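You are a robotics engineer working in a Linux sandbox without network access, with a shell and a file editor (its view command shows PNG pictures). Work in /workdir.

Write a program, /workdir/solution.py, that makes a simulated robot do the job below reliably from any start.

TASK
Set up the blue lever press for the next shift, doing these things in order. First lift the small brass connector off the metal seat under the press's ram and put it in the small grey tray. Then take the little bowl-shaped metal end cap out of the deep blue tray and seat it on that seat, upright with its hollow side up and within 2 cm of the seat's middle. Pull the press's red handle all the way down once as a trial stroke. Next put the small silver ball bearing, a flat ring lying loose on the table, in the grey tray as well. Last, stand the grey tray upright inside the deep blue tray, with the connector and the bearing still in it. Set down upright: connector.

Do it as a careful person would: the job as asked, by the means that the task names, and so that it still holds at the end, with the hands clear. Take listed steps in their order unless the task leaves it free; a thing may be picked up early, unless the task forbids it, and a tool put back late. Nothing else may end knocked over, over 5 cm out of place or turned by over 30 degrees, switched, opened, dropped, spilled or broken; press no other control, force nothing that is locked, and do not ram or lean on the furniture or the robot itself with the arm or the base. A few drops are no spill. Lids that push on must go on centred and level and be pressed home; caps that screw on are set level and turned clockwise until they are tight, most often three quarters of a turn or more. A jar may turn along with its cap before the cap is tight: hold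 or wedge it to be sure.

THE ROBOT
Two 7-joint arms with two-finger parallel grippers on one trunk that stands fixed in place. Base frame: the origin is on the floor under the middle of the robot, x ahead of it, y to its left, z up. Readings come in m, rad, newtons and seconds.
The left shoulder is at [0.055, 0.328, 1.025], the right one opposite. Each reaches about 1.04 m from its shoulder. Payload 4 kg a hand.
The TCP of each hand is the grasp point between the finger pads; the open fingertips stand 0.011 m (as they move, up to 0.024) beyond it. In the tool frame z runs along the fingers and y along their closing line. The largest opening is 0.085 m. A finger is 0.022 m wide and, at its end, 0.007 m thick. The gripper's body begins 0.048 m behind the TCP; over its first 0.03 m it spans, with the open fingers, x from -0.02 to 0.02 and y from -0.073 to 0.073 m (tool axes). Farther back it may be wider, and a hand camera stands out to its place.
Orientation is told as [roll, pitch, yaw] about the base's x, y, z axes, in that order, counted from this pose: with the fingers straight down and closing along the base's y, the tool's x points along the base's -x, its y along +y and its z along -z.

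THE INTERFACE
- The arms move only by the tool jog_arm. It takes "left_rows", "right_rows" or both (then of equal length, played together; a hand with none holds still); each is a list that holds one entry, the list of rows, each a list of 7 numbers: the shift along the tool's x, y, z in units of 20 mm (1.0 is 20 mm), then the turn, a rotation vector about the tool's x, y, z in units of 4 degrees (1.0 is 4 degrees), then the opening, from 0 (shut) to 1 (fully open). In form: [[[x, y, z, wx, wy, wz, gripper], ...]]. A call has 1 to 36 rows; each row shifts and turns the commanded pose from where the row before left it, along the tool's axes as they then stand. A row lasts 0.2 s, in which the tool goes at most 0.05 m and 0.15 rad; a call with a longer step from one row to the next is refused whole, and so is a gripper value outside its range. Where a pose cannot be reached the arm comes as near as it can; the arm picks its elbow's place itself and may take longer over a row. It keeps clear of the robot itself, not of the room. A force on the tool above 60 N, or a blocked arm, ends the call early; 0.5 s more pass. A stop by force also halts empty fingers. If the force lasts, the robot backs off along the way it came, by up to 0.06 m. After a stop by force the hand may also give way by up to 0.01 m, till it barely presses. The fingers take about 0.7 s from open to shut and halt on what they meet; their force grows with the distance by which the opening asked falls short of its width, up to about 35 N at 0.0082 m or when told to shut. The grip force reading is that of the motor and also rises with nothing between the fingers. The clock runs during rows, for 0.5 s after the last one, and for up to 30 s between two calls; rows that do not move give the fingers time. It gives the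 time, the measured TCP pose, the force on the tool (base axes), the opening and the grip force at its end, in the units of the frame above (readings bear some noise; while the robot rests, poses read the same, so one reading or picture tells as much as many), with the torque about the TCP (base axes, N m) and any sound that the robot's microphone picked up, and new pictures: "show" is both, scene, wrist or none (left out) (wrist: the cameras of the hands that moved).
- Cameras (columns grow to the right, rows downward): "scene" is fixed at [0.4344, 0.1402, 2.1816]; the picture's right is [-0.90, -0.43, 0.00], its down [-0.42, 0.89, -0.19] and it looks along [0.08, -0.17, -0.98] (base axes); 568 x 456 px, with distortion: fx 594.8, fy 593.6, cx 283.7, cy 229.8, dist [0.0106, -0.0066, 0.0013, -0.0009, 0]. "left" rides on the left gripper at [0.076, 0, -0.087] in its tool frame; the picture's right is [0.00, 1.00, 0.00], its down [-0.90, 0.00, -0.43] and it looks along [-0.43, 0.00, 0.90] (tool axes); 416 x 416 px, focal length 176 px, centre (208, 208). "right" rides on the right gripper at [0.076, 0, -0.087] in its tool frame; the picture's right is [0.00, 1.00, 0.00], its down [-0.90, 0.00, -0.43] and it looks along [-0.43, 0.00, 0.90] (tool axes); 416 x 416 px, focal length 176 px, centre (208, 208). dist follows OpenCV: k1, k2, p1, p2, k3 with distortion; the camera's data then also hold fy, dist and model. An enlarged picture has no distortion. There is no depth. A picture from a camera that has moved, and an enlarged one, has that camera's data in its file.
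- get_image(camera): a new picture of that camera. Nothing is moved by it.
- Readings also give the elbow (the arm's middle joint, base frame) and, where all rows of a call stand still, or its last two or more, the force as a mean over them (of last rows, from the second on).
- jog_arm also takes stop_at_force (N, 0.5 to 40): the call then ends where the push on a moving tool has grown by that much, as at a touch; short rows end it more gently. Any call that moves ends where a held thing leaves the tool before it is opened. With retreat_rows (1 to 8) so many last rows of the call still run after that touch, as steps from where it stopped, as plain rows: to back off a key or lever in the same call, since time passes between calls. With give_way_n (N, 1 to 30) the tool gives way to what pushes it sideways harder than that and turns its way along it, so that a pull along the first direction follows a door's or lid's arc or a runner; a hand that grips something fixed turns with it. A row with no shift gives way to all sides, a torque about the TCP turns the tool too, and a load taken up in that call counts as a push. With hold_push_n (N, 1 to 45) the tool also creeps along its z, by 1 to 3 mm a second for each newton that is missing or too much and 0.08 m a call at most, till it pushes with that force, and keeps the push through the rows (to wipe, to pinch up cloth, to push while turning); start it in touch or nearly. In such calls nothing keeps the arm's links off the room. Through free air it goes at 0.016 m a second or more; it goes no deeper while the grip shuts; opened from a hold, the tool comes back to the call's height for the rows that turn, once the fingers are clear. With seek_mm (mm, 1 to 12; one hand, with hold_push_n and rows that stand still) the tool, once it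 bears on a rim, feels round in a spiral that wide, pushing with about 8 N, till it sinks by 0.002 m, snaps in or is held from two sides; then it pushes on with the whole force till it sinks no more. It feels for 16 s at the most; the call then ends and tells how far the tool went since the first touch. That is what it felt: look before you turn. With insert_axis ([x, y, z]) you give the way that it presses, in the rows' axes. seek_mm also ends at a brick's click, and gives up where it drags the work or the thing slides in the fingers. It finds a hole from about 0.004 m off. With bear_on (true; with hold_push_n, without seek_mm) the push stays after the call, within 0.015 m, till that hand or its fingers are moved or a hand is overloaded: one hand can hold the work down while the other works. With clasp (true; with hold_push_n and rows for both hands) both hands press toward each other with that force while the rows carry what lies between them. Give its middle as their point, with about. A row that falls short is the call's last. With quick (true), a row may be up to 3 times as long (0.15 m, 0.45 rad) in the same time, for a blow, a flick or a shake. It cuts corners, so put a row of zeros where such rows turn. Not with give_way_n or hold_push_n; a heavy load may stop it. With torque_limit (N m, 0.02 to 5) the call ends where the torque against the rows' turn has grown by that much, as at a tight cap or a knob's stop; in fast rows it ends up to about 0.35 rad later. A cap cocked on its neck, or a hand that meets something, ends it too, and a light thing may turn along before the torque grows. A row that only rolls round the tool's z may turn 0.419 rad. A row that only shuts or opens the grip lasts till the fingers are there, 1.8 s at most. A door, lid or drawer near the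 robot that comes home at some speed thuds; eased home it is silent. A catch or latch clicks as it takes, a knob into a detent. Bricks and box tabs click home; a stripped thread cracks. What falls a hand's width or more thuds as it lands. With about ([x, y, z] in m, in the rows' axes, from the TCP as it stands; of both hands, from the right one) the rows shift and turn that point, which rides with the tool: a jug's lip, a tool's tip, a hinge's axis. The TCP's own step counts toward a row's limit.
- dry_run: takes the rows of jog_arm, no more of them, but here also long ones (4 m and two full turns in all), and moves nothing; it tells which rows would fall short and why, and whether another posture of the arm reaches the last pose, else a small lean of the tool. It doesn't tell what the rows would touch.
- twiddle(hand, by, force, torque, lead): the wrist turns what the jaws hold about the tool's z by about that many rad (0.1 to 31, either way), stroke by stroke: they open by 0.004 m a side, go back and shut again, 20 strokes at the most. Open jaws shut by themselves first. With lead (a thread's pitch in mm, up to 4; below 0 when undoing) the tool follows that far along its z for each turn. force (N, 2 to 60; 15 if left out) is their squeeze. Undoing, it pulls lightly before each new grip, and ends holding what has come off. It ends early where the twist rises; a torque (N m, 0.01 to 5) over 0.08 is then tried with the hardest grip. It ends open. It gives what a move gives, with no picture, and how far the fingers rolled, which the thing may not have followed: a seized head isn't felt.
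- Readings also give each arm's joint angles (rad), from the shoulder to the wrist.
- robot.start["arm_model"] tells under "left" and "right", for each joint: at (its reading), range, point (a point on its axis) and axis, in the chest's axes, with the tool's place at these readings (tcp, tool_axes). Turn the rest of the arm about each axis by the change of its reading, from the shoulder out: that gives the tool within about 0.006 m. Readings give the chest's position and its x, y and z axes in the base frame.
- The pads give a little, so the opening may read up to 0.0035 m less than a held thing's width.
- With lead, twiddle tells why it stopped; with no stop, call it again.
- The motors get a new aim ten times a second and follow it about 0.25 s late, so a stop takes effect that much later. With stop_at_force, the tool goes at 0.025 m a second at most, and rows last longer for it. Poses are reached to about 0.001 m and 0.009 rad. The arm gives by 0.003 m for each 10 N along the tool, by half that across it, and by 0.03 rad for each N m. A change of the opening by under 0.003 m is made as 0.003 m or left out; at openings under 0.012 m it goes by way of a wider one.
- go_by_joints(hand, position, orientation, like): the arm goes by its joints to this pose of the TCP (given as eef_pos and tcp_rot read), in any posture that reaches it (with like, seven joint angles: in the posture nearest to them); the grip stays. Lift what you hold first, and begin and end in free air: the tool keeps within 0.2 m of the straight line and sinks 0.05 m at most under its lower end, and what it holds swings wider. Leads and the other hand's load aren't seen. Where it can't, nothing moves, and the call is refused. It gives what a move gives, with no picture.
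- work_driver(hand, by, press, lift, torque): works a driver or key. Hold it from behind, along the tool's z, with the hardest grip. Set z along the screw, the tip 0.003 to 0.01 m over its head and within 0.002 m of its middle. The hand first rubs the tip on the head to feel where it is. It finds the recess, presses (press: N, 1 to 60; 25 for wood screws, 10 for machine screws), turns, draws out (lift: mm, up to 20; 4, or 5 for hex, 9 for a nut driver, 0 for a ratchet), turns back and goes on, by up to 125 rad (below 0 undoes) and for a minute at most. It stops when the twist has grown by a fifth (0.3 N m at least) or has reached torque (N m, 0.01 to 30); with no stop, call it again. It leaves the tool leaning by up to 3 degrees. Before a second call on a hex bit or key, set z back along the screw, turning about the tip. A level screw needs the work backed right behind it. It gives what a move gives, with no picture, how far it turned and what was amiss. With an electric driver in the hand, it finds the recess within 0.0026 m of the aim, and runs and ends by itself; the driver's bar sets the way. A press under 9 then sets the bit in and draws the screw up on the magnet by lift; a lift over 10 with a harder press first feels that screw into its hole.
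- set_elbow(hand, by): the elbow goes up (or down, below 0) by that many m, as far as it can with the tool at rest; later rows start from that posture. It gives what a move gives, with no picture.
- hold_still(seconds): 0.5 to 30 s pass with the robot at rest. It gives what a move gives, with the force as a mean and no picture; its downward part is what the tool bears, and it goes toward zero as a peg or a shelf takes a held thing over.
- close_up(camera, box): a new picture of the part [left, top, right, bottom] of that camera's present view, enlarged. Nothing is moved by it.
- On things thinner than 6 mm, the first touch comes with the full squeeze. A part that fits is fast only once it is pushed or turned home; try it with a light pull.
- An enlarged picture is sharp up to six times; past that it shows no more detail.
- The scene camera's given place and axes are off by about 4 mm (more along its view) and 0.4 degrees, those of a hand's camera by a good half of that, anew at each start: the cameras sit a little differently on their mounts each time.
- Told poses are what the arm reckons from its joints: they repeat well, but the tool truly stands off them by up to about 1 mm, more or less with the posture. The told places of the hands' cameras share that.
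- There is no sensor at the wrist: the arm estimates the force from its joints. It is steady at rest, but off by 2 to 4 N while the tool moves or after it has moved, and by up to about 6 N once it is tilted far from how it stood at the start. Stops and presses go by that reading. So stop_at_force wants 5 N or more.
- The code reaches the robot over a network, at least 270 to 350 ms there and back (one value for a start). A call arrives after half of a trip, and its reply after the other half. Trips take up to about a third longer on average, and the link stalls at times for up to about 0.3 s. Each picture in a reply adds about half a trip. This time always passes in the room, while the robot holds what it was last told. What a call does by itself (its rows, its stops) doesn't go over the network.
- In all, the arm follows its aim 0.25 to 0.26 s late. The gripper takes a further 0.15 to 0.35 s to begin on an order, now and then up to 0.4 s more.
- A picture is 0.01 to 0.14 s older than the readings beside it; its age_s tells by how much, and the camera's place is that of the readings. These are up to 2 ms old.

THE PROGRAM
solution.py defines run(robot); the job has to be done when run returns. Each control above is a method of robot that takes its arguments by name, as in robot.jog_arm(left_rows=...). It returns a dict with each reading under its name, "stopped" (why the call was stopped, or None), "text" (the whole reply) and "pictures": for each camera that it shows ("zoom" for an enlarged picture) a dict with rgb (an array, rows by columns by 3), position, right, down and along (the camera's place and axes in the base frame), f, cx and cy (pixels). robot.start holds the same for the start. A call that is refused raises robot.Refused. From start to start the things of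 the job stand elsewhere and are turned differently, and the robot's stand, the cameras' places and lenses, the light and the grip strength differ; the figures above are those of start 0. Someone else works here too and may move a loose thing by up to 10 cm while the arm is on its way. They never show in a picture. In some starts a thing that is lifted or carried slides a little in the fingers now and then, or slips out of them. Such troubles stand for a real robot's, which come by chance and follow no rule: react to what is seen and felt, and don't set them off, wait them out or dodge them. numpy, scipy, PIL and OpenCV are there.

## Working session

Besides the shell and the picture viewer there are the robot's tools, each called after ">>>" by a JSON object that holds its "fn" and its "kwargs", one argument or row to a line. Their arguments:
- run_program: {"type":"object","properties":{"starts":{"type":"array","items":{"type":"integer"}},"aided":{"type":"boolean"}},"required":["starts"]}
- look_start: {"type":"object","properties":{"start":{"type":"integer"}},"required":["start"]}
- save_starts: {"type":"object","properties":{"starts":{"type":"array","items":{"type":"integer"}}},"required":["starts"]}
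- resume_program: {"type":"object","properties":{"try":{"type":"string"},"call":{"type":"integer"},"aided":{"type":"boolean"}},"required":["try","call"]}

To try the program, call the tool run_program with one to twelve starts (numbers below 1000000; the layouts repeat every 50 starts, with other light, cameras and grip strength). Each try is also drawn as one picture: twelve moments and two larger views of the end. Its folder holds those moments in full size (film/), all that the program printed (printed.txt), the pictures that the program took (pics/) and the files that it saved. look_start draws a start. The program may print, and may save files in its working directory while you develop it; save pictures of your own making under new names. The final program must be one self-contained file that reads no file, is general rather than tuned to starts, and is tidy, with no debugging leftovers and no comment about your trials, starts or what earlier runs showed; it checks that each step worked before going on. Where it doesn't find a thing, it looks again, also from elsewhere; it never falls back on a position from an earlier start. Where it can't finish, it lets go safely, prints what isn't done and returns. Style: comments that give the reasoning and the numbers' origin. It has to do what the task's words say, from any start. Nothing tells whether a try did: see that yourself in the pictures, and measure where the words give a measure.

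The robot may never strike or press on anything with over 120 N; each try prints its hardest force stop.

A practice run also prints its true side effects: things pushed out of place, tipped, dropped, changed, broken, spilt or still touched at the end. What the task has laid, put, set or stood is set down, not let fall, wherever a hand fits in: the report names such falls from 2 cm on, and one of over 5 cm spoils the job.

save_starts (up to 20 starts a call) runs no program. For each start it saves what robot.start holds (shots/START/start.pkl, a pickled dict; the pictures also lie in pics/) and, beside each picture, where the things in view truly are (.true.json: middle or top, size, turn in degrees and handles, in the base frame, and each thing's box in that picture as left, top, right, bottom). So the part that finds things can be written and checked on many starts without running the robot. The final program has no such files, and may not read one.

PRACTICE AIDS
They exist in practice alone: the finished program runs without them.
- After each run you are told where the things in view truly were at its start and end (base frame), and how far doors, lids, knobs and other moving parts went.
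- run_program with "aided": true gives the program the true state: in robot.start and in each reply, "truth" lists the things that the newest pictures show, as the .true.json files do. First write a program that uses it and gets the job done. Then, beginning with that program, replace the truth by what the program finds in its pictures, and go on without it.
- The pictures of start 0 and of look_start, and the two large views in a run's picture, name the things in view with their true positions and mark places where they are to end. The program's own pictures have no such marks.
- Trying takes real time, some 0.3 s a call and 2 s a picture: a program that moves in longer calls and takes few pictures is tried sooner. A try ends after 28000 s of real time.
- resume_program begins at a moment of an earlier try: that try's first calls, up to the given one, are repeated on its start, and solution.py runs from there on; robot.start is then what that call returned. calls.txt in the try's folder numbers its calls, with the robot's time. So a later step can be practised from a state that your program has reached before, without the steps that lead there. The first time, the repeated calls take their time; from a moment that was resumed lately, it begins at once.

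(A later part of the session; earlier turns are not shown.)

```bash
cd /workdir/dev; cat p4_plan.py
```

```text
# ---------------------------------------------------------------------------
# Planning.  A leg takes a thing up with one grip and sets it down elsewhere.
# The ram leaves room only for a leaning hand and the deep tray only for an
# upright one, so a thing may need a stop on the table between two legs.
# ---------------------------------------------------------------------------
Grip = namedtuple("Grip", "tool bite cost")   # tool: the hand's pose in the thing's axes
# approach and retreat are the empty hand's corners, carry those from the lift to the set-down.
Leg = namedtuple("Leg", "hand grip joints approach carry retreat cost final")

# What the jaws may take: its width, the openings with which it is approached and let go, and the
# heights between which the pads bear on it.
Bite = namedtuple("Bite", "width wide loose low top")
BITES = {
    "connector": Bite(0.011, 0.032, 0.024, 0.012, 0.036),    # the barb, above the hexagon
    "cap": Bite(0.048, 0.058, 0.058, 0.001, 0.007),          # the flange; the cup tapers and squeezes out
    "cap on the seat": Bite(0.038, 0.080, 0.070, 0.007, 0.016),   # the cup, as the rim hides the flange
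    "bearing": Bite(0.022, 0.042, 0.032, 0.001, 0.005),      # low down, or a pad may ride up over it
    "grey": Bite(0.017, 0.036, 0.025, 0.033, 0.045),         # the lip of a wall
    "upturned flange": Bite(0.047, 0.064, 0.064, 0.008, 0.016),
    "lying barb": Bite(0.011, 0.026, 0.024, 0.0015, 0.013),
    "lying hexagon": Bite(0.023, 0.036, 0.034, 0.004, 0.016),
    "fingertip": Bite(0.0, 0.0, 0.0, 0.002, 0.003),          # shut, just over a thing's top
}
LOOK_GAP = 0.04      # the last look is taken this far before a grip or a set-down
TIGHT_ROOM = 0.003   # least gap at a grip or a set-down; the grey tray in the blue one leaves 4.5 mm
CARRY_ROOM = 0.025
SPINS = standing(np.radians(np.arange(0, 360, 10))[:, None] * UP)


def pad_points(width):
    tip = tip_reach(width)
    return grid(np.linspace(-PAD_HALF, PAD_HALF, 23), [0.0], np.linspace(tip - PAD_LONG, tip, 38))


def level_grips(kind, frames=SPINS[:1], extra_cost=0.0):
    """Grips that close along a frame's y and put the middle of what the pads cover on its z axis."""
    bite, grips = BITES[kind], []
    for lean, camera_up in itertools.product(np.radians([0, 10, 20, 30, 40, 45, 50, 55, 60, 65]), (False, True)):
        R = leaning(0.0, lean, camera_up)
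        face = pad_points(bite.width) @ R.T
        rise = bite.low - face[:, 2].min() - (0.5 * PAD_HALF * np.sin(lean) if kind == "grey" else 0.0)
        tool = pose(R, [-face[face[:, 2] + rise < bite.top, 0].mean(), 0.0, rise])
        # An upright hand bites best, and a camera under a leaning hand sees things too flatly.
        cost = 0.6 * lean if camera_up else 1.2 * lean + 5 * max(0.0, lean - 0.4)
        cost += extra_cost + 4 * lean * (kind == "bearing")   # so flat a thing gets only a leaning pad's corner
        grips += [Grip(frame @ tool, bite, cost) for frame in frames]
    return grips


def grips_on(bench, name):
    fallen = not upright(bench.things[name])
    if name == "grey":
        x, y = TRAY_HALF[name] - TRAY_RIM / 2
        return level_grips(name, standing([(-x, 0, np.pi / 2), (-x, 0, -np.pi / 2), (0, -y, 0), (0, -y, np.pi)]))
    if name == "cap" and not fallen and off_seat(bench) < SEAT_HALF:
        return level_grips("cap on the seat")
    if not fallen:
        return level_grips(name)
    floor = np.linalg.inv(FALLEN[name])
    if name == "cap":
        return level_grips("upturned flange", [floor])
    # Only a grip from the barb's tip can stand the connector up.  The other fetches it out of a tray.
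    grips = level_grips("lying hexagon", floor @ standing([(-0.012, 0, 0)]), 1.0)
    for grip in level_grips("lying barb", floor @ standing([(0, 0, np.pi)])):
        spare = apply(grip.tool, pad_points(grip.bite.width))[:, 2].min() - BITES[name].low
        grips.append(grip._replace(tool=shifted(grip.tool, -spare * floor[:3, 0] / floor[2, 0])))
    return grips


def alike(name, poses):
    """All the poses in which a thing looks the same."""
    return (poses.reshape(-1, 1, 4, 4) @ (SPINS[::18] if name in TRAY_HALF else SPINS)).reshape(-1, 4, 4)


def riders(bench, name):
    """The thing and whatever lies in it."""
    if name not in TRAY_HALF or name not in bench.things:
        return [name]
    return [name] + [n for n in bench.things if n not in (name, "blue") and lies_in(bench, n, name)]


def lies_in(bench, name, tray):
    local = apply(np.linalg.inv(bench.things[tray]), bench.things[name][:3, 3])
    return bool(np.all(np.abs(local[:2]) < TRAY_HALF[tray] - TRAY_RIM + 0.005) and local[2] > 0)


def off_seat(bench):
    return np.linalg.norm((bench.things["cap"] - bench.press)[:2, 3])


def in_press(bench, tools):
    local = (tools[..., :2, 3] - bench.press[:2, 3]) @ bench.press[:2, :2]
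    return np.all(np.abs(local) < PLATE_HALF, -1, keepdims=True)


def backed_off(bench, tools, by):
    """Poses on the way out: straight up, but in the press 1 cm up and then back along the fingers."""
    first = min(by, 0.01)
    return shifted(tools, first * UP + (by - first) * np.where(in_press(bench, tools), -tools[..., :3, 2], UP))


def way_out(bench, tool, width, load, room, least):
    """Corners from a grip or a set-down to the nearest pose that has this much room, or None."""
    reaches = np.array([r for r in np.arange(0.01, 0.22, 0.01)])
    poses = np.array([backed_off(bench, tool, r) for r in reaches])
    gaps = bench.room(poses, width, load)
    free = np.flatnonzero((gaps >= room) & (reaches > least - 1e-6))
    return [poses[0], poses[free[0]]] if len(free) and gaps[:free[0] + 1].min() >= TIGHT_ROOM else None


def way_across(bench, A, B, width, load):
    """The lowest clear corners between two poses: straight, over the trays, or round the press's front."""
    top = max(A[2, 3], B[2, 3])
    middle = pose(turn(rotvec_of(B[:3, :3] @ A[:3, :3].T) / 2) @ A[:3, :3], (A[:3, 3] + B[:3, 3]) / 2)
    for aside, extra in itertools.product((0.0, 0.08, 0.16), (None, 0.0, 0.04, 0.08, 0.12)):
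        corners = [shifted(middle, -aside * bench.press[:3, 0])]
        if extra is not None:
            corners = [shifted(T, (top + extra - T[2, 3]) * UP) for T in (A, corners[0], B)]
        path = through([A, *corners, B], 0.02, 0.15)
        if all(bench.room(part, width, load).min() >= CARRY_ROOM - 0.004 for part in (path[::4], path)):
            return corners
    return None


def best_posture(rig, hand, path, bench, joints=None):
    """The joint angles from which the arm best follows a path, and a cost; None if it cannot."""
    arm = rig.arms[hand]
    starts = arm.postures(path[0]) if joints is None else joints[None]
    least = JOINT_SLACK if joints is None else min(JOINT_SLACK, arm.slack(joints) / 2)
    if not len(starts) or arm.stretch(path).max() > 0.985:
        return None
    q, good = arm.track(starts, path)
    slack = arm.slack(q).min(1)
    good &= slack > least
    if not good.any():
        return None
    q, slack = q[good], slack[good]
    room = rig.arm_room(hand, q[:, ::2].reshape(-1, 7), bench).reshape(len(q), -1).min(1)
    # Joints that race mean a nearly straight wrist or shoulder, where the prediction is poor.
    racing = np.abs(np.diff(q, axis=1)).max((1, 2))
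    cost = (ramp(slack, 0.45, JOINT_SLACK) + ramp(room, 0.06, 0.01) + 2 * ramp(racing, 0.2, 0.5)
            + 0.04 * np.abs(q[:, 0] - rig.joints(hand)).sum(1) + np.where((room < 0.01) | (racing > 0.5), np.inf, 0))
    return (q[cost.argmin(), 0], cost.min()) if np.isfinite(cost.min()) else None


def end_costs(rig, bench, name, things, grip, width, load):
    """For each hand, the cost of holding a thing at each of these poses; infinite where it cannot."""
    tools = things @ grip.tool
    stretch = {hand: arm.stretch(tools) for hand, arm in rig.arms.items()}
    costs = {hand: np.where((s > 0.3) & (s < 0.97), ramp(s, 0.85, 0.97) + ramp(s, 0.5, 0.3), np.inf)
             for hand, s in stretch.items()}
    near = np.isfinite(np.minimum(*costs.values())) & (np.abs(tools[:, 2, 1]) < 0.1) & (tools[:, 2, 2] < -0.3)
    shared = np.full(len(tools), np.inf)
    if near.any():
        room = bench.room(tools[near], width, load)
        # Fingers may come near the floor, but not under the thing's lowest point.
        lowest = apply(things[near], thing_cloud(name))[..., 2].min(1)
        room[apply(tools[near], hand_cloud(width)[0])[..., 2].min(1) < lowest + 0.0005] = 0.0
        sight = bench.sight(apply(backed_off(bench, tools[near], LOOK_GAP), CAMERA_AT), things[near, :3, 3])
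        shared[near] = np.where(room < TIGHT_ROOM, np.inf, 2 * ramp(room, 0.014, 0.0) + ramp(sight, 0.012, 0.0))
    for T in bench.spurned:   # a grip within 2 cm and 25 degrees of one that failed is likely to fail too
        shared += 2 * ((np.linalg.norm(tools[:, :3, 3] - T[:3, 3], axis=1) < 0.02)
                       & ((tools[:, :3, :3] * T[:3, :3]).sum((1, 2)) > 1 + 2 * np.cos(np.radians(25))))
    return {hand: cost + shared for hand, cost in costs.items()}


def plan_leg(rig, bench, name, goals, goal_costs, held=None, patience=40):
    """The best leg to one of the goal poses, or None.  held: (hand, grip) if the thing is in a hand."""
    grips = [held[1]] if held else grips_on(bench, name)
    clear = bench.without(*riders(bench, name))
    around = bench if name == "grey" else clear
    sources = alike(name, bench.things[name])
    options = []
    for grip in grips:
        load = apply(np.linalg.inv(grip.tool), thing_cloud(name))
        if held:
            sources = (rig.aim[held[0]] @ np.linalg.inv(grip.tool))[None]
            takes = {held[0]: np.zeros(1)}
        else:
            takes = end_costs(rig, around, name, sources, grip, grip.bite.wide, None)
        if not any(np.isfinite(cost).any() for cost in takes.values()):
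            continue
        puts = end_costs(rig, clear, name, goals, grip, grip.bite.loose, load)
        for hand, take in takes.items():
            # The first joint turns the hand for free as it sweeps from one place to the other.
            def twist(poses):
                out = poses[:, :2, 3] - rig.arms[hand].shoulder[:2]
                return np.arctan2(poses[:, 1, 1], poses[:, 0, 1]) - np.arctan2(out[:, 1], out[:, 0])

            turning = np.abs(wrap(twist(goals @ grip.tool) - twist(sources @ grip.tool)[:, None]))
            cost = grip.cost + take[:, None] + puts[hand] + goal_costs + 0.3 * turning
            # Each further choice with the same hand and grip counts for less, so that others get their turn.
            for rank in range(8):
                i, j = np.unravel_index(cost.argmin(), cost.shape)
                if np.isfinite(cost[i, j]):
                    options.append((cost[i, j], hand, grip, load, sources[i], goals[j]))
                cost[i] += 0.1
                cost[:, j] += 0.1
                cost[i, j] = np.inf

    # A thing that touches a wall is eased off it as it is lifted.
    asides = np.concatenate([np.zeros((1, 3)), circle(0.006, 0.0, 16)])
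    gaps = clear.gap(apply(sources[0], thing_cloud(name)) + asides[:, None] + 0.01 * UP)
    aside = asides[np.minimum(gaps, 0.005).argmax()]
    best = None
    for cost, hand, grip, load, source, goal in sorted(options, key=lambda option: option[0])[:patience]:
        if best and cost > best.cost - 0.5:
            break
        take, put, (width, wide, loose) = source @ grip.tool, goal @ grip.tool, grip.bite[:3]
        approach = [] if held else way_out(around, take, wide, None, SWING_ROOM + 0.01, 0.10)
        lift = way_out(clear, shifted(take, aside), width, load, CARRY_ROOM, 0.01 if held else LOOK_GAP)
        # From nearer by, the cap in the hand would hide half of the seat.
        lower = way_out(clear, put, width, load, CARRY_ROOM, LOOK_GAP * (1 + in_press(bench, put)[0]))
        retreat = way_out(clear.having(name, goal) if name == "grey" else clear, put, loose, None, SWING_ROOM + 0.01, 0.10)
        if approach is None or not (lift and lower and retreat):
            continue
        across = way_across(clear, lift[-1], lower[-1], width, load)
        if across is None:
            continue
        approach, carry = [*approach[::-1], take], [*lift, *across, *lower[::-1], put]
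        posture = best_posture(rig, hand, through(approach + carry + retreat, 0.04, 0.15), clear,
                               rig.joints(hand) if held else None)
        if posture and (best is None or cost + posture[1] < best.cost):
            best = Leg(hand, grip, posture[0], approach, carry, retreat, cost + posture[1], True)
    return best


def resting_places(rig, bench, name):
    """Free spots on the table, the roomiest and handiest first; each as the poses that fit there."""
    clear = bench.without(*riders(bench, name))
    outline = thing_cloud(name)
    size = np.linalg.norm(outline[:, :2], axis=1).min()
    local = grid(*(np.arange(a, b, 0.02) for a, b in TABLE_SPAN.T), [TABLE_Z])
    spots = apply(bench.press, local)
    room = clear.distance(spots, TABLE_Z) - size
    far = np.array([np.linalg.norm((spots - arm.shoulder)[:, :2], axis=1) for arm in rig.arms.values()])
    cost = (2 * ramp(room, 0.10, 0.02) + ramp(np.abs(far - 0.6), 0.04, 0.15).sum(0)
            + np.linalg.norm(spots - bench.things[name][:3, 3], axis=1) + ~bench.on_table(spots, size + 0.08)
            + np.where(bench.on_table(spots, size + 0.02) & (room > 0.02), 0.0, np.inf))
    # The cap waits near the press; the tray keeps out of the hand's way to it.
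    to_press = np.linalg.norm(local[:, :2], axis=1)
    cost += 3 * ramp(to_press, 0.35, 0.2) if name == "grey" else to_press
    while np.isfinite(cost.min()):
        spot = spots[cost.argmin()]
        poses = pose(bench.press[:3, :3], spot) @ SPINS
        edge = apply(poses, outline)
        fits = bench.on_table(edge, 0.015).all(1) & (clear.gap(edge) > 0.02)
        cost[np.linalg.norm(spots - spot, axis=1) < (0.05 if fits.any() else 0.01)] = np.inf
        if fits.any():
            yield poses[fits]


def plan_transfer(rig, bench, name, held=None, must_stop=False):
    """The next leg: to the goal if that can be done well, else to a place from which it can."""
    if name == "grey" and lies_in(bench, "cap", "blue"):   # it will be out by the time the tray goes in
        bench = bench.without("cap")
    fallen = not upright(bench.things[name])
    goals = goals_for(bench, name) if not fallen else righting_goals(rig, bench, name)
    best = None if must_stop else plan_leg(rig, bench, name, *goals, held)
    stop_cost = 3.0   # a second grip is worth it only where the direct leg is cramped
    for count, stops in enumerate(itertools.islice(resting_places(rig, bench, name), 25)):
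        if best and (count >= 3 or best.cost < stop_cost + 1.5 or fallen):
            break
        for stops in (stops[k::3] @ FALLEN[name] for k in range(3)) if fallen else [stops]:
            first = plan_leg(rig, bench, name, stops, 0.0, held, 12 + 4 * count)
            there = first and bench.without(*riders(bench, name)).having(name, first.carry[-1] @ np.linalg.inv(first.grip.tool))
            second = first and plan_leg(rig, there, name, *goals, None, 12)
            if second and (best is None or stop_cost + max(first.cost, second.cost) < best.cost):
                best = first._replace(cost=stop_cost + max(first.cost, second.cost), final=False)
    return best and best._replace(final=best.final and not fallen)


def goals_for(bench, name):
    """The poses in which a thing may end, and a cost for each."""
    if name == "cap":
        return alike(name, shifted(bench.press, SEAT_Z * UP)), 0.0
    if name == "grey":
        # Off the middle, to leave room at one end for the finger outside the wall.
        return alike(name, bench.things["blue"]) @ pose(p=[0.0227, 0, TRAY_FLOOR]), 0.0
    # The connector keeps off the tray's ends, where a finger will come in to carry the tray.
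    x = np.linspace(-0.024, 0.024, 5) if name == "connector" else np.linspace(-0.045, 0.045, 5)
    spots = grid(x, [-0.022, 0.0, 0.022], [TRAY_FLOOR])
    goals = alike(name, bench.things["grey"] @ pose(p=spots))
    return goals, np.repeat(10 * np.linalg.norm(spots[:, :2], axis=1) * (name == "connector"), len(SPINS))


def righting_goals(rig, bench, name):
    """Where a fallen part is set on its foot again, and a cost for each pose."""
    if name == "connector":
        return np.concatenate([SPINS[:0], *itertools.islice(resting_places(rig, bench, name), 4)]), 0.0
    # One grip cannot turn the cap over by more than 130 degrees.  So it is stood on its flange's
    # edge, well past its balance at 75 degrees, and sinks flat as the fingers open.  This is
    # done at the front of the press's plate, where the hand has room to hang over the edge.
    tilts, flange = np.radians([50, 55, 60]), PART_SHAPE["cap"][0][0]
    on_edge = pose(turn(np.outer(tilts, [0, -1, 0])), np.outer(flange * np.sin(tilts), UP))
    spots = bench.press @ pose(p=grid([-0.05], [-0.10, -0.07, 0.07, 0.10], [PLATE_Z]))
    goals = alike(name, spots)[:, None] @ on_edge
    return goals.reshape(-1, 4, 4), np.tile(6 * (tilts - tilts[0]), len(goals))


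def plan_peek(rig, bench, point):
    """The hand and joint angles from which a hand's camera best sees a point."""
    turns = np.concatenate([SPINS @ pose(leaning(0.0, lean, True)) for lean in np.radians([0, 25, 45, 60])])
    tools = np.concatenate([pose(p=point) @ turns @ pose(p=-CAMERA_AT - far * CAMERA_ALONG) for far in (0.26, 0.34)])
    eyes = apply(tools, CAMERA_AT)
    cost = (3 * ramp(bench.sight(eyes, point), 0.04, 0.0) + 2 * np.linalg.norm(eyes - point, axis=1)
            - unit(eyes - point)[:, 2] + np.where(bench.room(tools, MAX_OPENING) > 0.055, 0.0, np.inf))
    options = [(cost[i] + ramp(stretch, 0.85, 0.97) + 0.1 * np.linalg.norm(rig.tool(hand)[:3, 3] - point), hand, i)
               for hand, arm in rig.arms.items() for i, stretch in enumerate(arm.stretch(tools))
               if 0.4 < stretch < 0.97 and np.isfinite(cost[i])]
    best = None
    for cost, hand, i in sorted(options)[:40]:
        posture = best_posture(rig, hand, tools[[i, i]], bench)
        if posture and (best is None or cost + posture[1] < best[0]):
            best = (cost + posture[1], hand, posture[0])
    if best is None:
        raise Setback("no place to look from was found")
    return best[1:]


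GRIP_REACH = 0.285   # where the handle is held, along the lever


def stroke_poses(press, fingers, follow, flip, angles):
    """Tool poses on the handle.  The fingers' direction turns by a share of the lever's turn."""
    z = turn(np.outer(follow * (LEVER_REST - angles), [0, 1, 0])) @ fingers
    along = np.column_stack([-np.sin(angles), np.zeros(len(angles)), np.cos(angles)])
    y = flip * unit(np.cross(z, along))
    return press @ pose(np.stack([np.cross(y, z), y, z], -1), PIVOT + GRIP_REACH * along - 0.006 * z)


def plan_stroke(rig, bench, hands=HANDS):
    """The cost, the hand, its joints before the handle and stroke_poses' settings; None if there is no way.

    The hand comes from the side as far as it can: a finger then lies on top of the
    handle and presses it down, so the stroke does not depend on friction.
    """
    bench = bench.but(lever=None)
    angles = LEVER_REST + np.linspace(0, LEVER_SWEEP + 0.06, 16)
    lever = np.column_stack([-np.sin(angles), np.zeros(len(angles)), np.cos(angles)]) @ bench.press[:3, :3].T
    options = []
    for hand, side, dip, follow, flip in itertools.product(hands, np.radians([-75, -60, -45, -30, 30, 45, 60, 75]),
                                                           np.radians([-15, 0, 15, 30]), (0.0, 0.3), (1, -1)):
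        style = (turn(side * UP) @ [np.cos(dip), 0, -np.sin(dip)], follow, flip)
        arc = stroke_poses(bench.press, *style, angles)
        # Held too aslant, the handle's end would foul the fingers' links.
        slant = np.abs((arc[:, :3, 2] * lever).sum(1)).max()
        path = np.concatenate([through([arc[0] @ pose(p=-0.10 * UP), arc[0]]), arc[1:]])
        stretch = rig.arms[hand].stretch(path).max()
        if slant < 0.65 and stretch < 0.97:
            options.append((2 * np.cos(side) + slant + ramp(stretch, 0.85, 0.97), hand, style, path))
    best = None
    for cost, hand, style, path in sorted(options, key=lambda option: option[0]):
        if best and cost > best[0] - 0.2:
            break
        if bench.room(path[-1:], 2 * HANDLE_RADIUS)[0] > 0.02 and bench.room(path[:-8], MAX_OPENING).min() > CARRY_ROOM:
            posture = best_posture(rig, hand, path, bench)
            if posture and (best is None or cost + posture[1] < best[0]):
                best = (cost + posture[1], hand, posture[0], style)
    return best


FORK = 0.029   # an opening that clears the ram by 3.5 mm a side and overlaps the cap's top by as much


def plan_stripping(rig, bench):
    """The stroke's plan, and for the other hand its joints, its waiting pose and its pose over the cap.

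    The ram is a tight fit in the cap and would take it up along with it.  So the other
    hand's fingertips straddle the ram, 1 mm over the cap, while the ram is drawn out.
    """
    down = bench.without("cap").but(lever=LEVER_REST + LEVER_SWEEP)
    tips = np.array([[x, 0, tip_reach(FORK)] for x in (-PAD_HALF, PAD_HALF)])
    forks = []
    for lean, camera_up in itertools.product(np.radians(np.arange(50, 76, 2.5)), (True, False)):
        R = leaning(0.0, lean, camera_up)
        lowest = min(tips @ R.T, key=lambda tip: tip[2])
        forks.append(bench.press @ SPINS @ pose(R, (SEAT_Z + height_of("cap") + 0.001) * UP - lowest))
    forks = np.concatenate(forks)
    forks = forks[down.room(forks, FORK) > 0.002]
    waits = backed_off(bench, forks, 0.07)
    room = down.room(waits, FORK)
    options = [(2 * ramp(room[i], 0.035, 0.01) + ramp(stretch, 0.85, 0.97) + (forks[i, 2, 0] < 0), hand, i)
               for hand, arm in rig.arms.items() for i, stretch in enumerate(arm.stretch(forks))
               if 0.3 < stretch < 0.975 and room[i] > 0.01]
    alone = {hand: plan_stroke(rig, bench, [hand]) for hand in HANDS}
    best = None
    for cost, hand, i in sorted(option for option in options if alone[TWIN[option[1]]])[:60]:
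        if best and cost + alone[TWIN[hand]][0] > best[0] - 0.5:
            continue
        path = through([waits[i], backed_off(bench, forks[i], 0.01), forks[i]])
        posture = best_posture(rig, hand, path, down)
        if posture:
            q = rig.arms[hand].track(posture[0][None], path)[0][0]
            both = np.concatenate([rig.as_guest(hand, q[0]), rig.as_guest(hand, q[-1])])
            stroke = plan_stroke(rig, bench.but(guest=both), [TWIN[hand]])
            if stroke and (best is None or cost + posture[1] + stroke[0] < best[0]):
                best = (cost + posture[1] + stroke[0], stroke, (q[0], forks[i]))
    return best and best[1:]


HANGING_Z = RAM_Z - 0.013   # the foot of a cap that is stuck on the raised ram


def hangs(bench, name):
    return name == "cap" and bench.things[name][2, 3] > (SEAT_Z + HANGING_Z) / 2


def plan_short_leg(rig, clear, name, grips, goals, goal_costs, shift):
    """A leg whose carry is just this shift, ending at one of the goal poses; or None."""
    options = []
    for grip in grips:
        take, put = (end_costs(rig, clear, name, shifted(goals, by), grip, grip.bite.wide, None) for by in (-shift, 0))
        options += [(cost, hand, grip, goal @ grip.tool) for hand in HANDS
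                    for cost, goal in zip(grip.cost + goal_costs + take[hand] + put[hand], goals) if np.isfinite(cost)]
    for cost, hand, grip, put in sorted(options, key=lambda option: option[0])[:60]:
        take = shifted(put, -shift)
        approach = way_out(clear, take, grip.bite.wide, None, SWING_ROOM + 0.01, 0.10)
        retreat = way_out(clear, put, grip.bite.loose, None, SWING_ROOM + 0.01, 0.10)
        if approach and retreat:
            approach = [*approach[::-1], take]
            posture = best_posture(rig, hand, through([*approach, put, *retreat], 0.04, 0.15), clear)
            if posture:
                return Leg(hand, grip, posture[0], approach, [put], retreat, cost, False)
    return None


def plan_unhanging(rig, bench):
    """A leg that draws the cap down off the ram, backs off for a look, and puts it on the seat."""
    fall = (SEAT_Z - HANGING_Z) * UP
    leg = plan_short_leg(rig, bench.without("cap"), "cap", level_grips("cap"), *goals_for(bench, "cap"), fall)
    if leg is None:
        return None
    put = leg.carry[-1]
    carry = [shifted(put, -0.7 * fall), backed_off(bench, put, 2 * LOOK_GAP), backed_off(bench, put, 0.01), put]
    return leg._replace(carry=carry, final=True)


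def plan_centring(rig, bench):
    """A leg that slides the cap to the seat's middle: sideways as the jaws shut, and then along them."""
    grips = level_grips("cap on the seat")
    leg = plan_short_leg(rig, bench.without("cap"), "cap", grips, *goals_for(bench, "cap"), 0 * UP)
    if leg is None:
        return None
    ahead = unit(np.cross(leg.carry[-1][:3, 1], UP))
    off = ahead * (ahead @ (bench.things["cap"] - bench.press)[:3, 3])
    return leg._replace(approach=[shifted(T, off) for T in leg.approach])


def wall_gap(bench, name):
    return bench.without(name).gap(apply(bench.things[name], thing_cloud(name)) + 0.015 * UP)


def plan_drag(rig, bench, name):
    """A leg in which the shut fingertips bear on a part's top and draw it away from the walls round it."""
    clear, T = bench.without(name), bench.things[name]
    outline = apply(T, thing_cloud(name))
    # The hexagon's middle is the only place where a lying connector can be pressed on.
    top = np.array([*apply(T, 0.005 * UP)[:2], outline[:, 2].max()])
    ways = circle(1.0, 0.0, 24)
    gaps = np.array([clear.gap(outline + far * ways[:, None] + 0.015 * UP) for far in (0.008, 0.016, 0.03)])
    stays_up = (clear.level((top + 0.045 * ways)[:, :2]) == clear.level(top[None, :2])) & clear.on_table(top + 0.1 * ways)
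    way = ways[(gaps.sum(0) + stays_up).argmax()]
    # Pressed on too near its leading edge, the part would tip.
    leads = np.array([0.0, 0.003, 0.006])
    goals = (pose(bench.press[:3, :3], top + np.outer(0.03 + leads, way))[:, None] @ SPINS).reshape(-1, 4, 4)
    return plan_short_leg(rig, clear, name, level_grips("fingertip"), goals, np.repeat(100 * leads, len(SPINS)), 0.03 * way)
```

```bash
cd /workdir/dev; sed -n 1,260p p5_job.py
```

```text
# ---------------------------------------------------------------------------
# The job.  It keeps a record of where everything is, always does the first
# step that the record shows to be open, and corrects the record by looking.
# ---------------------------------------------------------------------------
STEPS = {"connector": "the connector stands in the grey tray", "cap": "the cap is on the seat",
         "stroke": "the trial stroke is made", "bearing": "the bearing is in the grey tray",
         "grey": "the grey tray stands in the blue one"}
HOME = {"connector": "grey", "bearing": "grey", "grey": "blue", "cap": "seat"}
# The least score at which a fit counts as the thing.
SURE = {"press": 0.4, "seat": 0.25, "blue": 0.38, "grey": 0.32, "cap": 0.28, "bearing": 0.28, "connector": 0.3}
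MOST_SLIDES = 3
CRAMPED = 7.5          # the cost of a leg above which a part is first drawn into the open
MOVED_BY = 0.12        # someone may move a thing by 10 cm
CAP_CENTRED = 0.0018   # from 2 mm off it may lie on the pocket's rim, or stop the ram short
CAP_SEATED = 0.012     # the 2 cm that are asked, less what the scene camera may be off


class Job:
    def __init__(self, robot):
        self.rig = Rig(robot)
        self.eyes = Eyes(self.rig)
        self.bench = None
        self.held = None        # (name, hand, grip) while something is carried
        self.doubted = {"cap", "bearing"}   # things to be looked for before the next plan
        self.fell = set()       # things that slipped and have not been set down by hand since
        self.slides = Counter()   # how often each part has been slid since it was last lifted
        self.pressed = False    # the ram has been down since the cap was last seen
        self.stroked = self.tray_handy = self.tray_shifted = False

    # ----- looking ---------------------------------------------------------
    def seat(self):
        return self.bench.press[:3, 3] + SEAT_Z * UP

    def record(self, name, T):
        """Notes a new pose; what lies in a tray has gone along with it."""
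        if name in TRAY_HALF and name in self.bench.things:
            change = T @ np.linalg.inv(self.bench.things[name])
            for rider in riders(self.bench, name)[1:]:
                self.record(rider, change @ self.bench.things[rider])
        # A round part is given the press's turn, so that grips square to the press are among those tried.
        round_part = name in PART_SHAPE and upright(T)
        self.bench.things[name] = pose(self.bench.press[:3, :3], T[:3, 3]) if round_part else T

    def around(self, name):
        """The bench without this thing, and without the parts whose places are in doubt."""
        return self.bench.without(*riders(self.bench, name), *self.doubted.intersection(PART_SHAPE))

    def fit(self, view, name, spots, share=1.0):
        """Looks for a thing resting at any of these spots, and records it if it scores this share of SURE."""
        clear = self.around(name)
        spots = np.column_stack([spots[:, :2], clear.level(spots[:, :2])])
        fits = []
        for part in (spots[spots[:, 2] < PLATE_Z], spots[spots[:, 2] >= PLATE_Z]):
            if len(part):
                fits.append(find_thing(view.down_to(part[:, 2].max() + height_of(name), clear), name, part))
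        T, score, _ = max(fits, key=lambda fit: fit[1])
        if score < share * SURE[name]:
            return False
        if name in TRAY_HALF and name in self.bench.things:   # its two ends look alike
            T = max(alike(name, T), key=lambda same: same[:3, 0] @ self.bench.things[name][:3, 0])
        self.record(name, T)
        return True

    def view(self, camera, centre=None, radius=0.0):
        view = self.eyes.view(camera, centre, radius)
        if self.held:
            name, hand, grip = self.held
            view.hide(apply(self.rig.tool(hand) @ np.linalg.inv(grip.tool), thing_cloud(name)), 0.002)
        return view

    def see(self, camera, name, reach):
        """Whether a thing is seen within reach of its place on record."""
        middle = middle_of(name, self.bench.things[name])
        view = self.view(camera, middle, reach + radius_of(name) + 0.008)
        return self.fit(view, name, disc(middle, reach, SEARCH[name][0]))

    def see_seat(self, hand, reach):
        """Whether a near look shows the seat; the press's place is then corrected by it."""
        press = self.bench.press
        view = self.view(hand, self.seat(), reach + 0.05).down_to(SEAT_Z + SEAT_RIM, self.bench)
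        T, score, _ = search(view, "seat", disc(press[:3, 3], reach, SEARCH["seat"][0]), [pose(press[:3, :3])])
        if score >= SURE["seat"]:
            self.bench.press = T
        return score >= SURE["seat"]

    def peek(self, point):
        hand, joints = plan_peek(self.rig, self.bench, point)
        self.rig.go(hand, joints, self.bench)
        self.rig.grip(hand, MAX_OPENING)
        return hand

    def park(self):
        for hand in sorted(HANDS, key=lambda hand: -self.rig.tool(hand)[2, 3]):   # the upper hand first
            self.rig.park(hand, self.bench)

    def hunt(self, name, near=None):
        """Searches the whole table, with the scene camera first and a hand's where that cannot see."""
        self.park()
        clear = self.around(name)
        spots = apply(clear.press, grid(*(np.arange(a, b, SEARCH[name][0]) for a, b in TABLE_SPAN.T), [0.0]))
        spots[:, 2] = clear.level(spots[:, :2])
        whole = self.view("scene")
        if name in PART_SHAPE:   # too small to be sure of in the whole picture
            spots = spots[clear.distance(spots + 0.006 * UP, spots[:, 2]) > 0.005]
        elif self.fit(whole, name, spots):
            return
        near = spots.mean(0) if near is None else near
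        from_above = whole.down_to(TABLE_Z + 0.02, clear).shows(spots) & (name in PART_SHAPE)
        unseen = np.ones(len(spots), bool)
        for _ in range(24):
            spot = spots[(np.linalg.norm(spots - near, axis=1) + 0.4 * ~from_above + 9 * ~unseen).argmin()]
            apart = np.linalg.norm(spots - spot, axis=1)
            if from_above[apart.argmin()]:
                self.park()
                camera, view = "scene", self.view("scene", spot, 0.16)
                from_above &= apart > 0.14
            else:
                camera = self.peek(spot)
                view = self.view(camera)
                unseen &= apart > 0.04
            # A likely match in the wide picture has to be borne out by an enlarged one.
            if self.fit(view, name, spots[apart < 0.2], 0.8 if name in PART_SHAPE else 1.0) and self.see(camera, name, 0.02):
                return
            unseen &= ~(view.down_to(TABLE_Z + 0.02, clear).shows(spots, 0.015) & (apart < 0.2))
            if not unseen.any():
                break
        raise Setback(f"the {name} was not found")

    def check_trays(self):
        """Looks with the scene camera whether a tray has been moved, and then puts its record right."""
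        whole, moved = self.view("scene"), False
        for name in [n for n in TRAY_HALF if not (self.held and self.held[0] == n)]:
            before = self.bench.things[name]
            clear = self.bench.without(*riders(self.bench, name))
            T, score, seen = polish(whole.down_to(before[2, 3] + height_of(name), clear), name, before, 0.004)
            if seen > 0.5 and (score < SURE[name] or np.linalg.norm(T[:3, 3] - before[:3, 3]) > 0.014):
                moved |= self.fit(whole, name, disc(before[:3, 3], MOVED_BY, SEARCH[name][0]))
        if moved:
            raise Setback("a tray has been moved")

    def survey(self):
        for hand in HANDS:   # this leads away from the table, so it needs no knowledge of it
            self.rig.swing(hand, [self.rig.parked[hand]])
        press, score, _ = find_press(self.view("scene"))
        if score < SURE["press"]:
            raise Setback("the press was not found")
        self.bench = Bench(press)
        for name in TRAY_HALF:
            self.hunt(name)
        # The scene camera may be 15 mm off, but alike for all things: the seat tells by how much.
        hand = self.peek(self.seat())
        if not self.see_seat(hand, 0.03):
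            raise Setback("the seat was not seen")
        shift = self.bench.press[:3, 3] - press[:3, 3]
        self.eyes.scene_shift += shift
        self.bench.things = {name: shifted(T, shift) for name, T in self.bench.things.items()}
        self.record("connector", pose(p=self.seat()))
        if not self.see(hand, "connector", 0.03):
            self.doubted.add("connector")

    def find(self, name):
        """Makes sure of where a thing is now."""
        things = self.bench.things
        if name == "cap" and self.pressed:   # it is on the seat, or else stuck on the ram
            hand = self.peek(self.seat())
            self.see_seat(hand, 0.008)
            if not self.see(hand, name, CAP_SEATED):
                self.record(name, shifted(self.bench.press, HANGING_Z * UP))
            self.pressed = False
        elif name not in things:
            self.hunt(name, things["blue"][:3, 3] if name == "cap" else None)
        elif not self.see("scene", name, 0.015):
            self.hunt(name, things[name][:3, 3])

    def follow(self, hand, name):
        """Looks at a thing from the hand.  Returns the small correction to its pose on record."""
        if name == "seat":   # it is fixed, so if it is hidden now the last look still holds
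            before = self.seat()
            self.see_seat(hand, 0.008)
            return pose(p=self.seat() - before)
        before = self.bench.things[name]
        if not (self.see(hand, name, 0.015) or self.see(hand, name, MOVED_BY)):
            middle = middle_of(name, before)
            if name in PART_SHAPE and not self.view(hand).down_to(middle[2], self.around(name)).shows(middle[None], 0.005):
                return np.eye(4)   # a wall or a finger is in the way, so the last look has to do
            self.doubted.add(name)
            raise Setback(f"the {name} is not where it was")
        change = self.bench.things[name] @ np.linalg.inv(before)
        outline = apply(before, thing_cloud(name))
        if np.linalg.norm(apply(change, outline) - outline, axis=1).max() > 0.015:
            raise Setback(f"the {name} has been moved")
        return change

    def in_hand(self):
        """The grip as the hand's camera sees it, since the thing may have slid between the fingers."""
        name, hand, grip = self.held
        tool = self.rig.tool(hand)
        guess = tool @ np.linalg.inv(grip.tool)
        view = self.eyes.view(hand, guess[:3, 3], radius_of(name) + 0.012)
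        T, score, _ = search(view, name, disc(guess[:3, 3], 0.010, SEARCH[name][0]), [pose(guess[:3, :3])])
        # Its size in the picture tells how far along the line of sight it is.
        sight = T[:3, 3] + height_of(name) * UP - view.origin
        T, score, _ = max((polish(view, name, shifted(T, sight * drop / -sight[2]), 0.0)
                           for drop in np.arange(-0.002, 0.0071, 0.001)), key=lambda fit: fit[1])
        return np.linalg.inv(T) @ tool if score > SURE[name] else grip.tool

    def done(self, step):
        if step == "stroke":
            return self.stroked
        T = self.bench.things.get(step)
        if T is None or not upright(T) or step in self.fell or (self.held and self.held[0] == step):
            return False
        if step == "cap":   # if sliding has not centred it, it is left where it is
            within = CAP_SEATED if self.stroked or self.slides[step] >= MOST_SLIDES else CAP_CENTRED
            return off_seat(self.bench) < within and not hangs(self.bench, step)
        return lies_in(self.bench, step, HOME[step])

    # ----- handling --------------------------------------------------------
    def holds(self, hand, width):
        # The pads give, so the opening reads up to 3.5 mm less than the thing's width.
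        return -0.0045 < self.rig.opening(hand) - width < 0.003

    def reach_for(self, name, leg, landmark):
        """Brings the open fingers round a thing, with a look at the landmark from afar and one from near by."""
        rig, hand, tool, bite = self.rig, leg.hand, leg.approach[-1], leg.grip.bite
        rig.grip(hand, max(bite.wide, 0.05))   # wide enough for the camera to see past the fingers
        rig.go(hand, leg.joints, self.bench)
        self.check_trays()
        for gap in (LOOK_GAP, 0.0):
            tool = self.follow(hand, landmark) @ tool
            around = self.bench if name == "grey" else self.bench.without(name)
            if around.room(tool[None], bite.wide)[0] < TIGHT_ROOM / 2:
                raise Setback(f"the grip on the {name} is too cramped")
            if gap:
                rig.grip(hand, bite.wide)
                rig.move(hand, backed_off(self.bench, tool, gap), step=0.012)
        if rig.blocked(hand, backed_off(self.bench, tool, 0.01), 8, 0.005) or rig.blocked(hand, tool, 8, 0.003):
            self.give_up_grip(name, tool, f"the fingers met something on the way to the {name}")
        return tool

    def give_up_grip(self, name, tool, why):
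        self.doubted.add(name)
        self.bench.spurned.append(tool)
        raise Setback(why)

    def take(self, name, leg):
        rig, hand = self.rig, leg.hand
        tool = self.reach_for(name, leg, "seat" if hangs(self.bench, name) else name)
        rig.grip(hand, 0.0)
        if not self.holds(hand, leg.grip.bite.width):
            self.give_up_grip(name, tool, f"the grip on the {name} missed")
        self.held = (name, hand, leg.grip)
        if name == "grey":   # the grip says which of its two like ends is which
            self.bench.things[name] = tool @ np.linalg.inv(leg.grip.tool)
        rig.move(hand, shifted(rig.aim[hand], leg.carry[0][:3, 3] - leg.approach[-1][:3, 3]), step=0.003)

    def put(self, name, leg):
        rig, hand, tool, bite = self.rig, leg.hand, leg.carry[-1], leg.grip.bite
```

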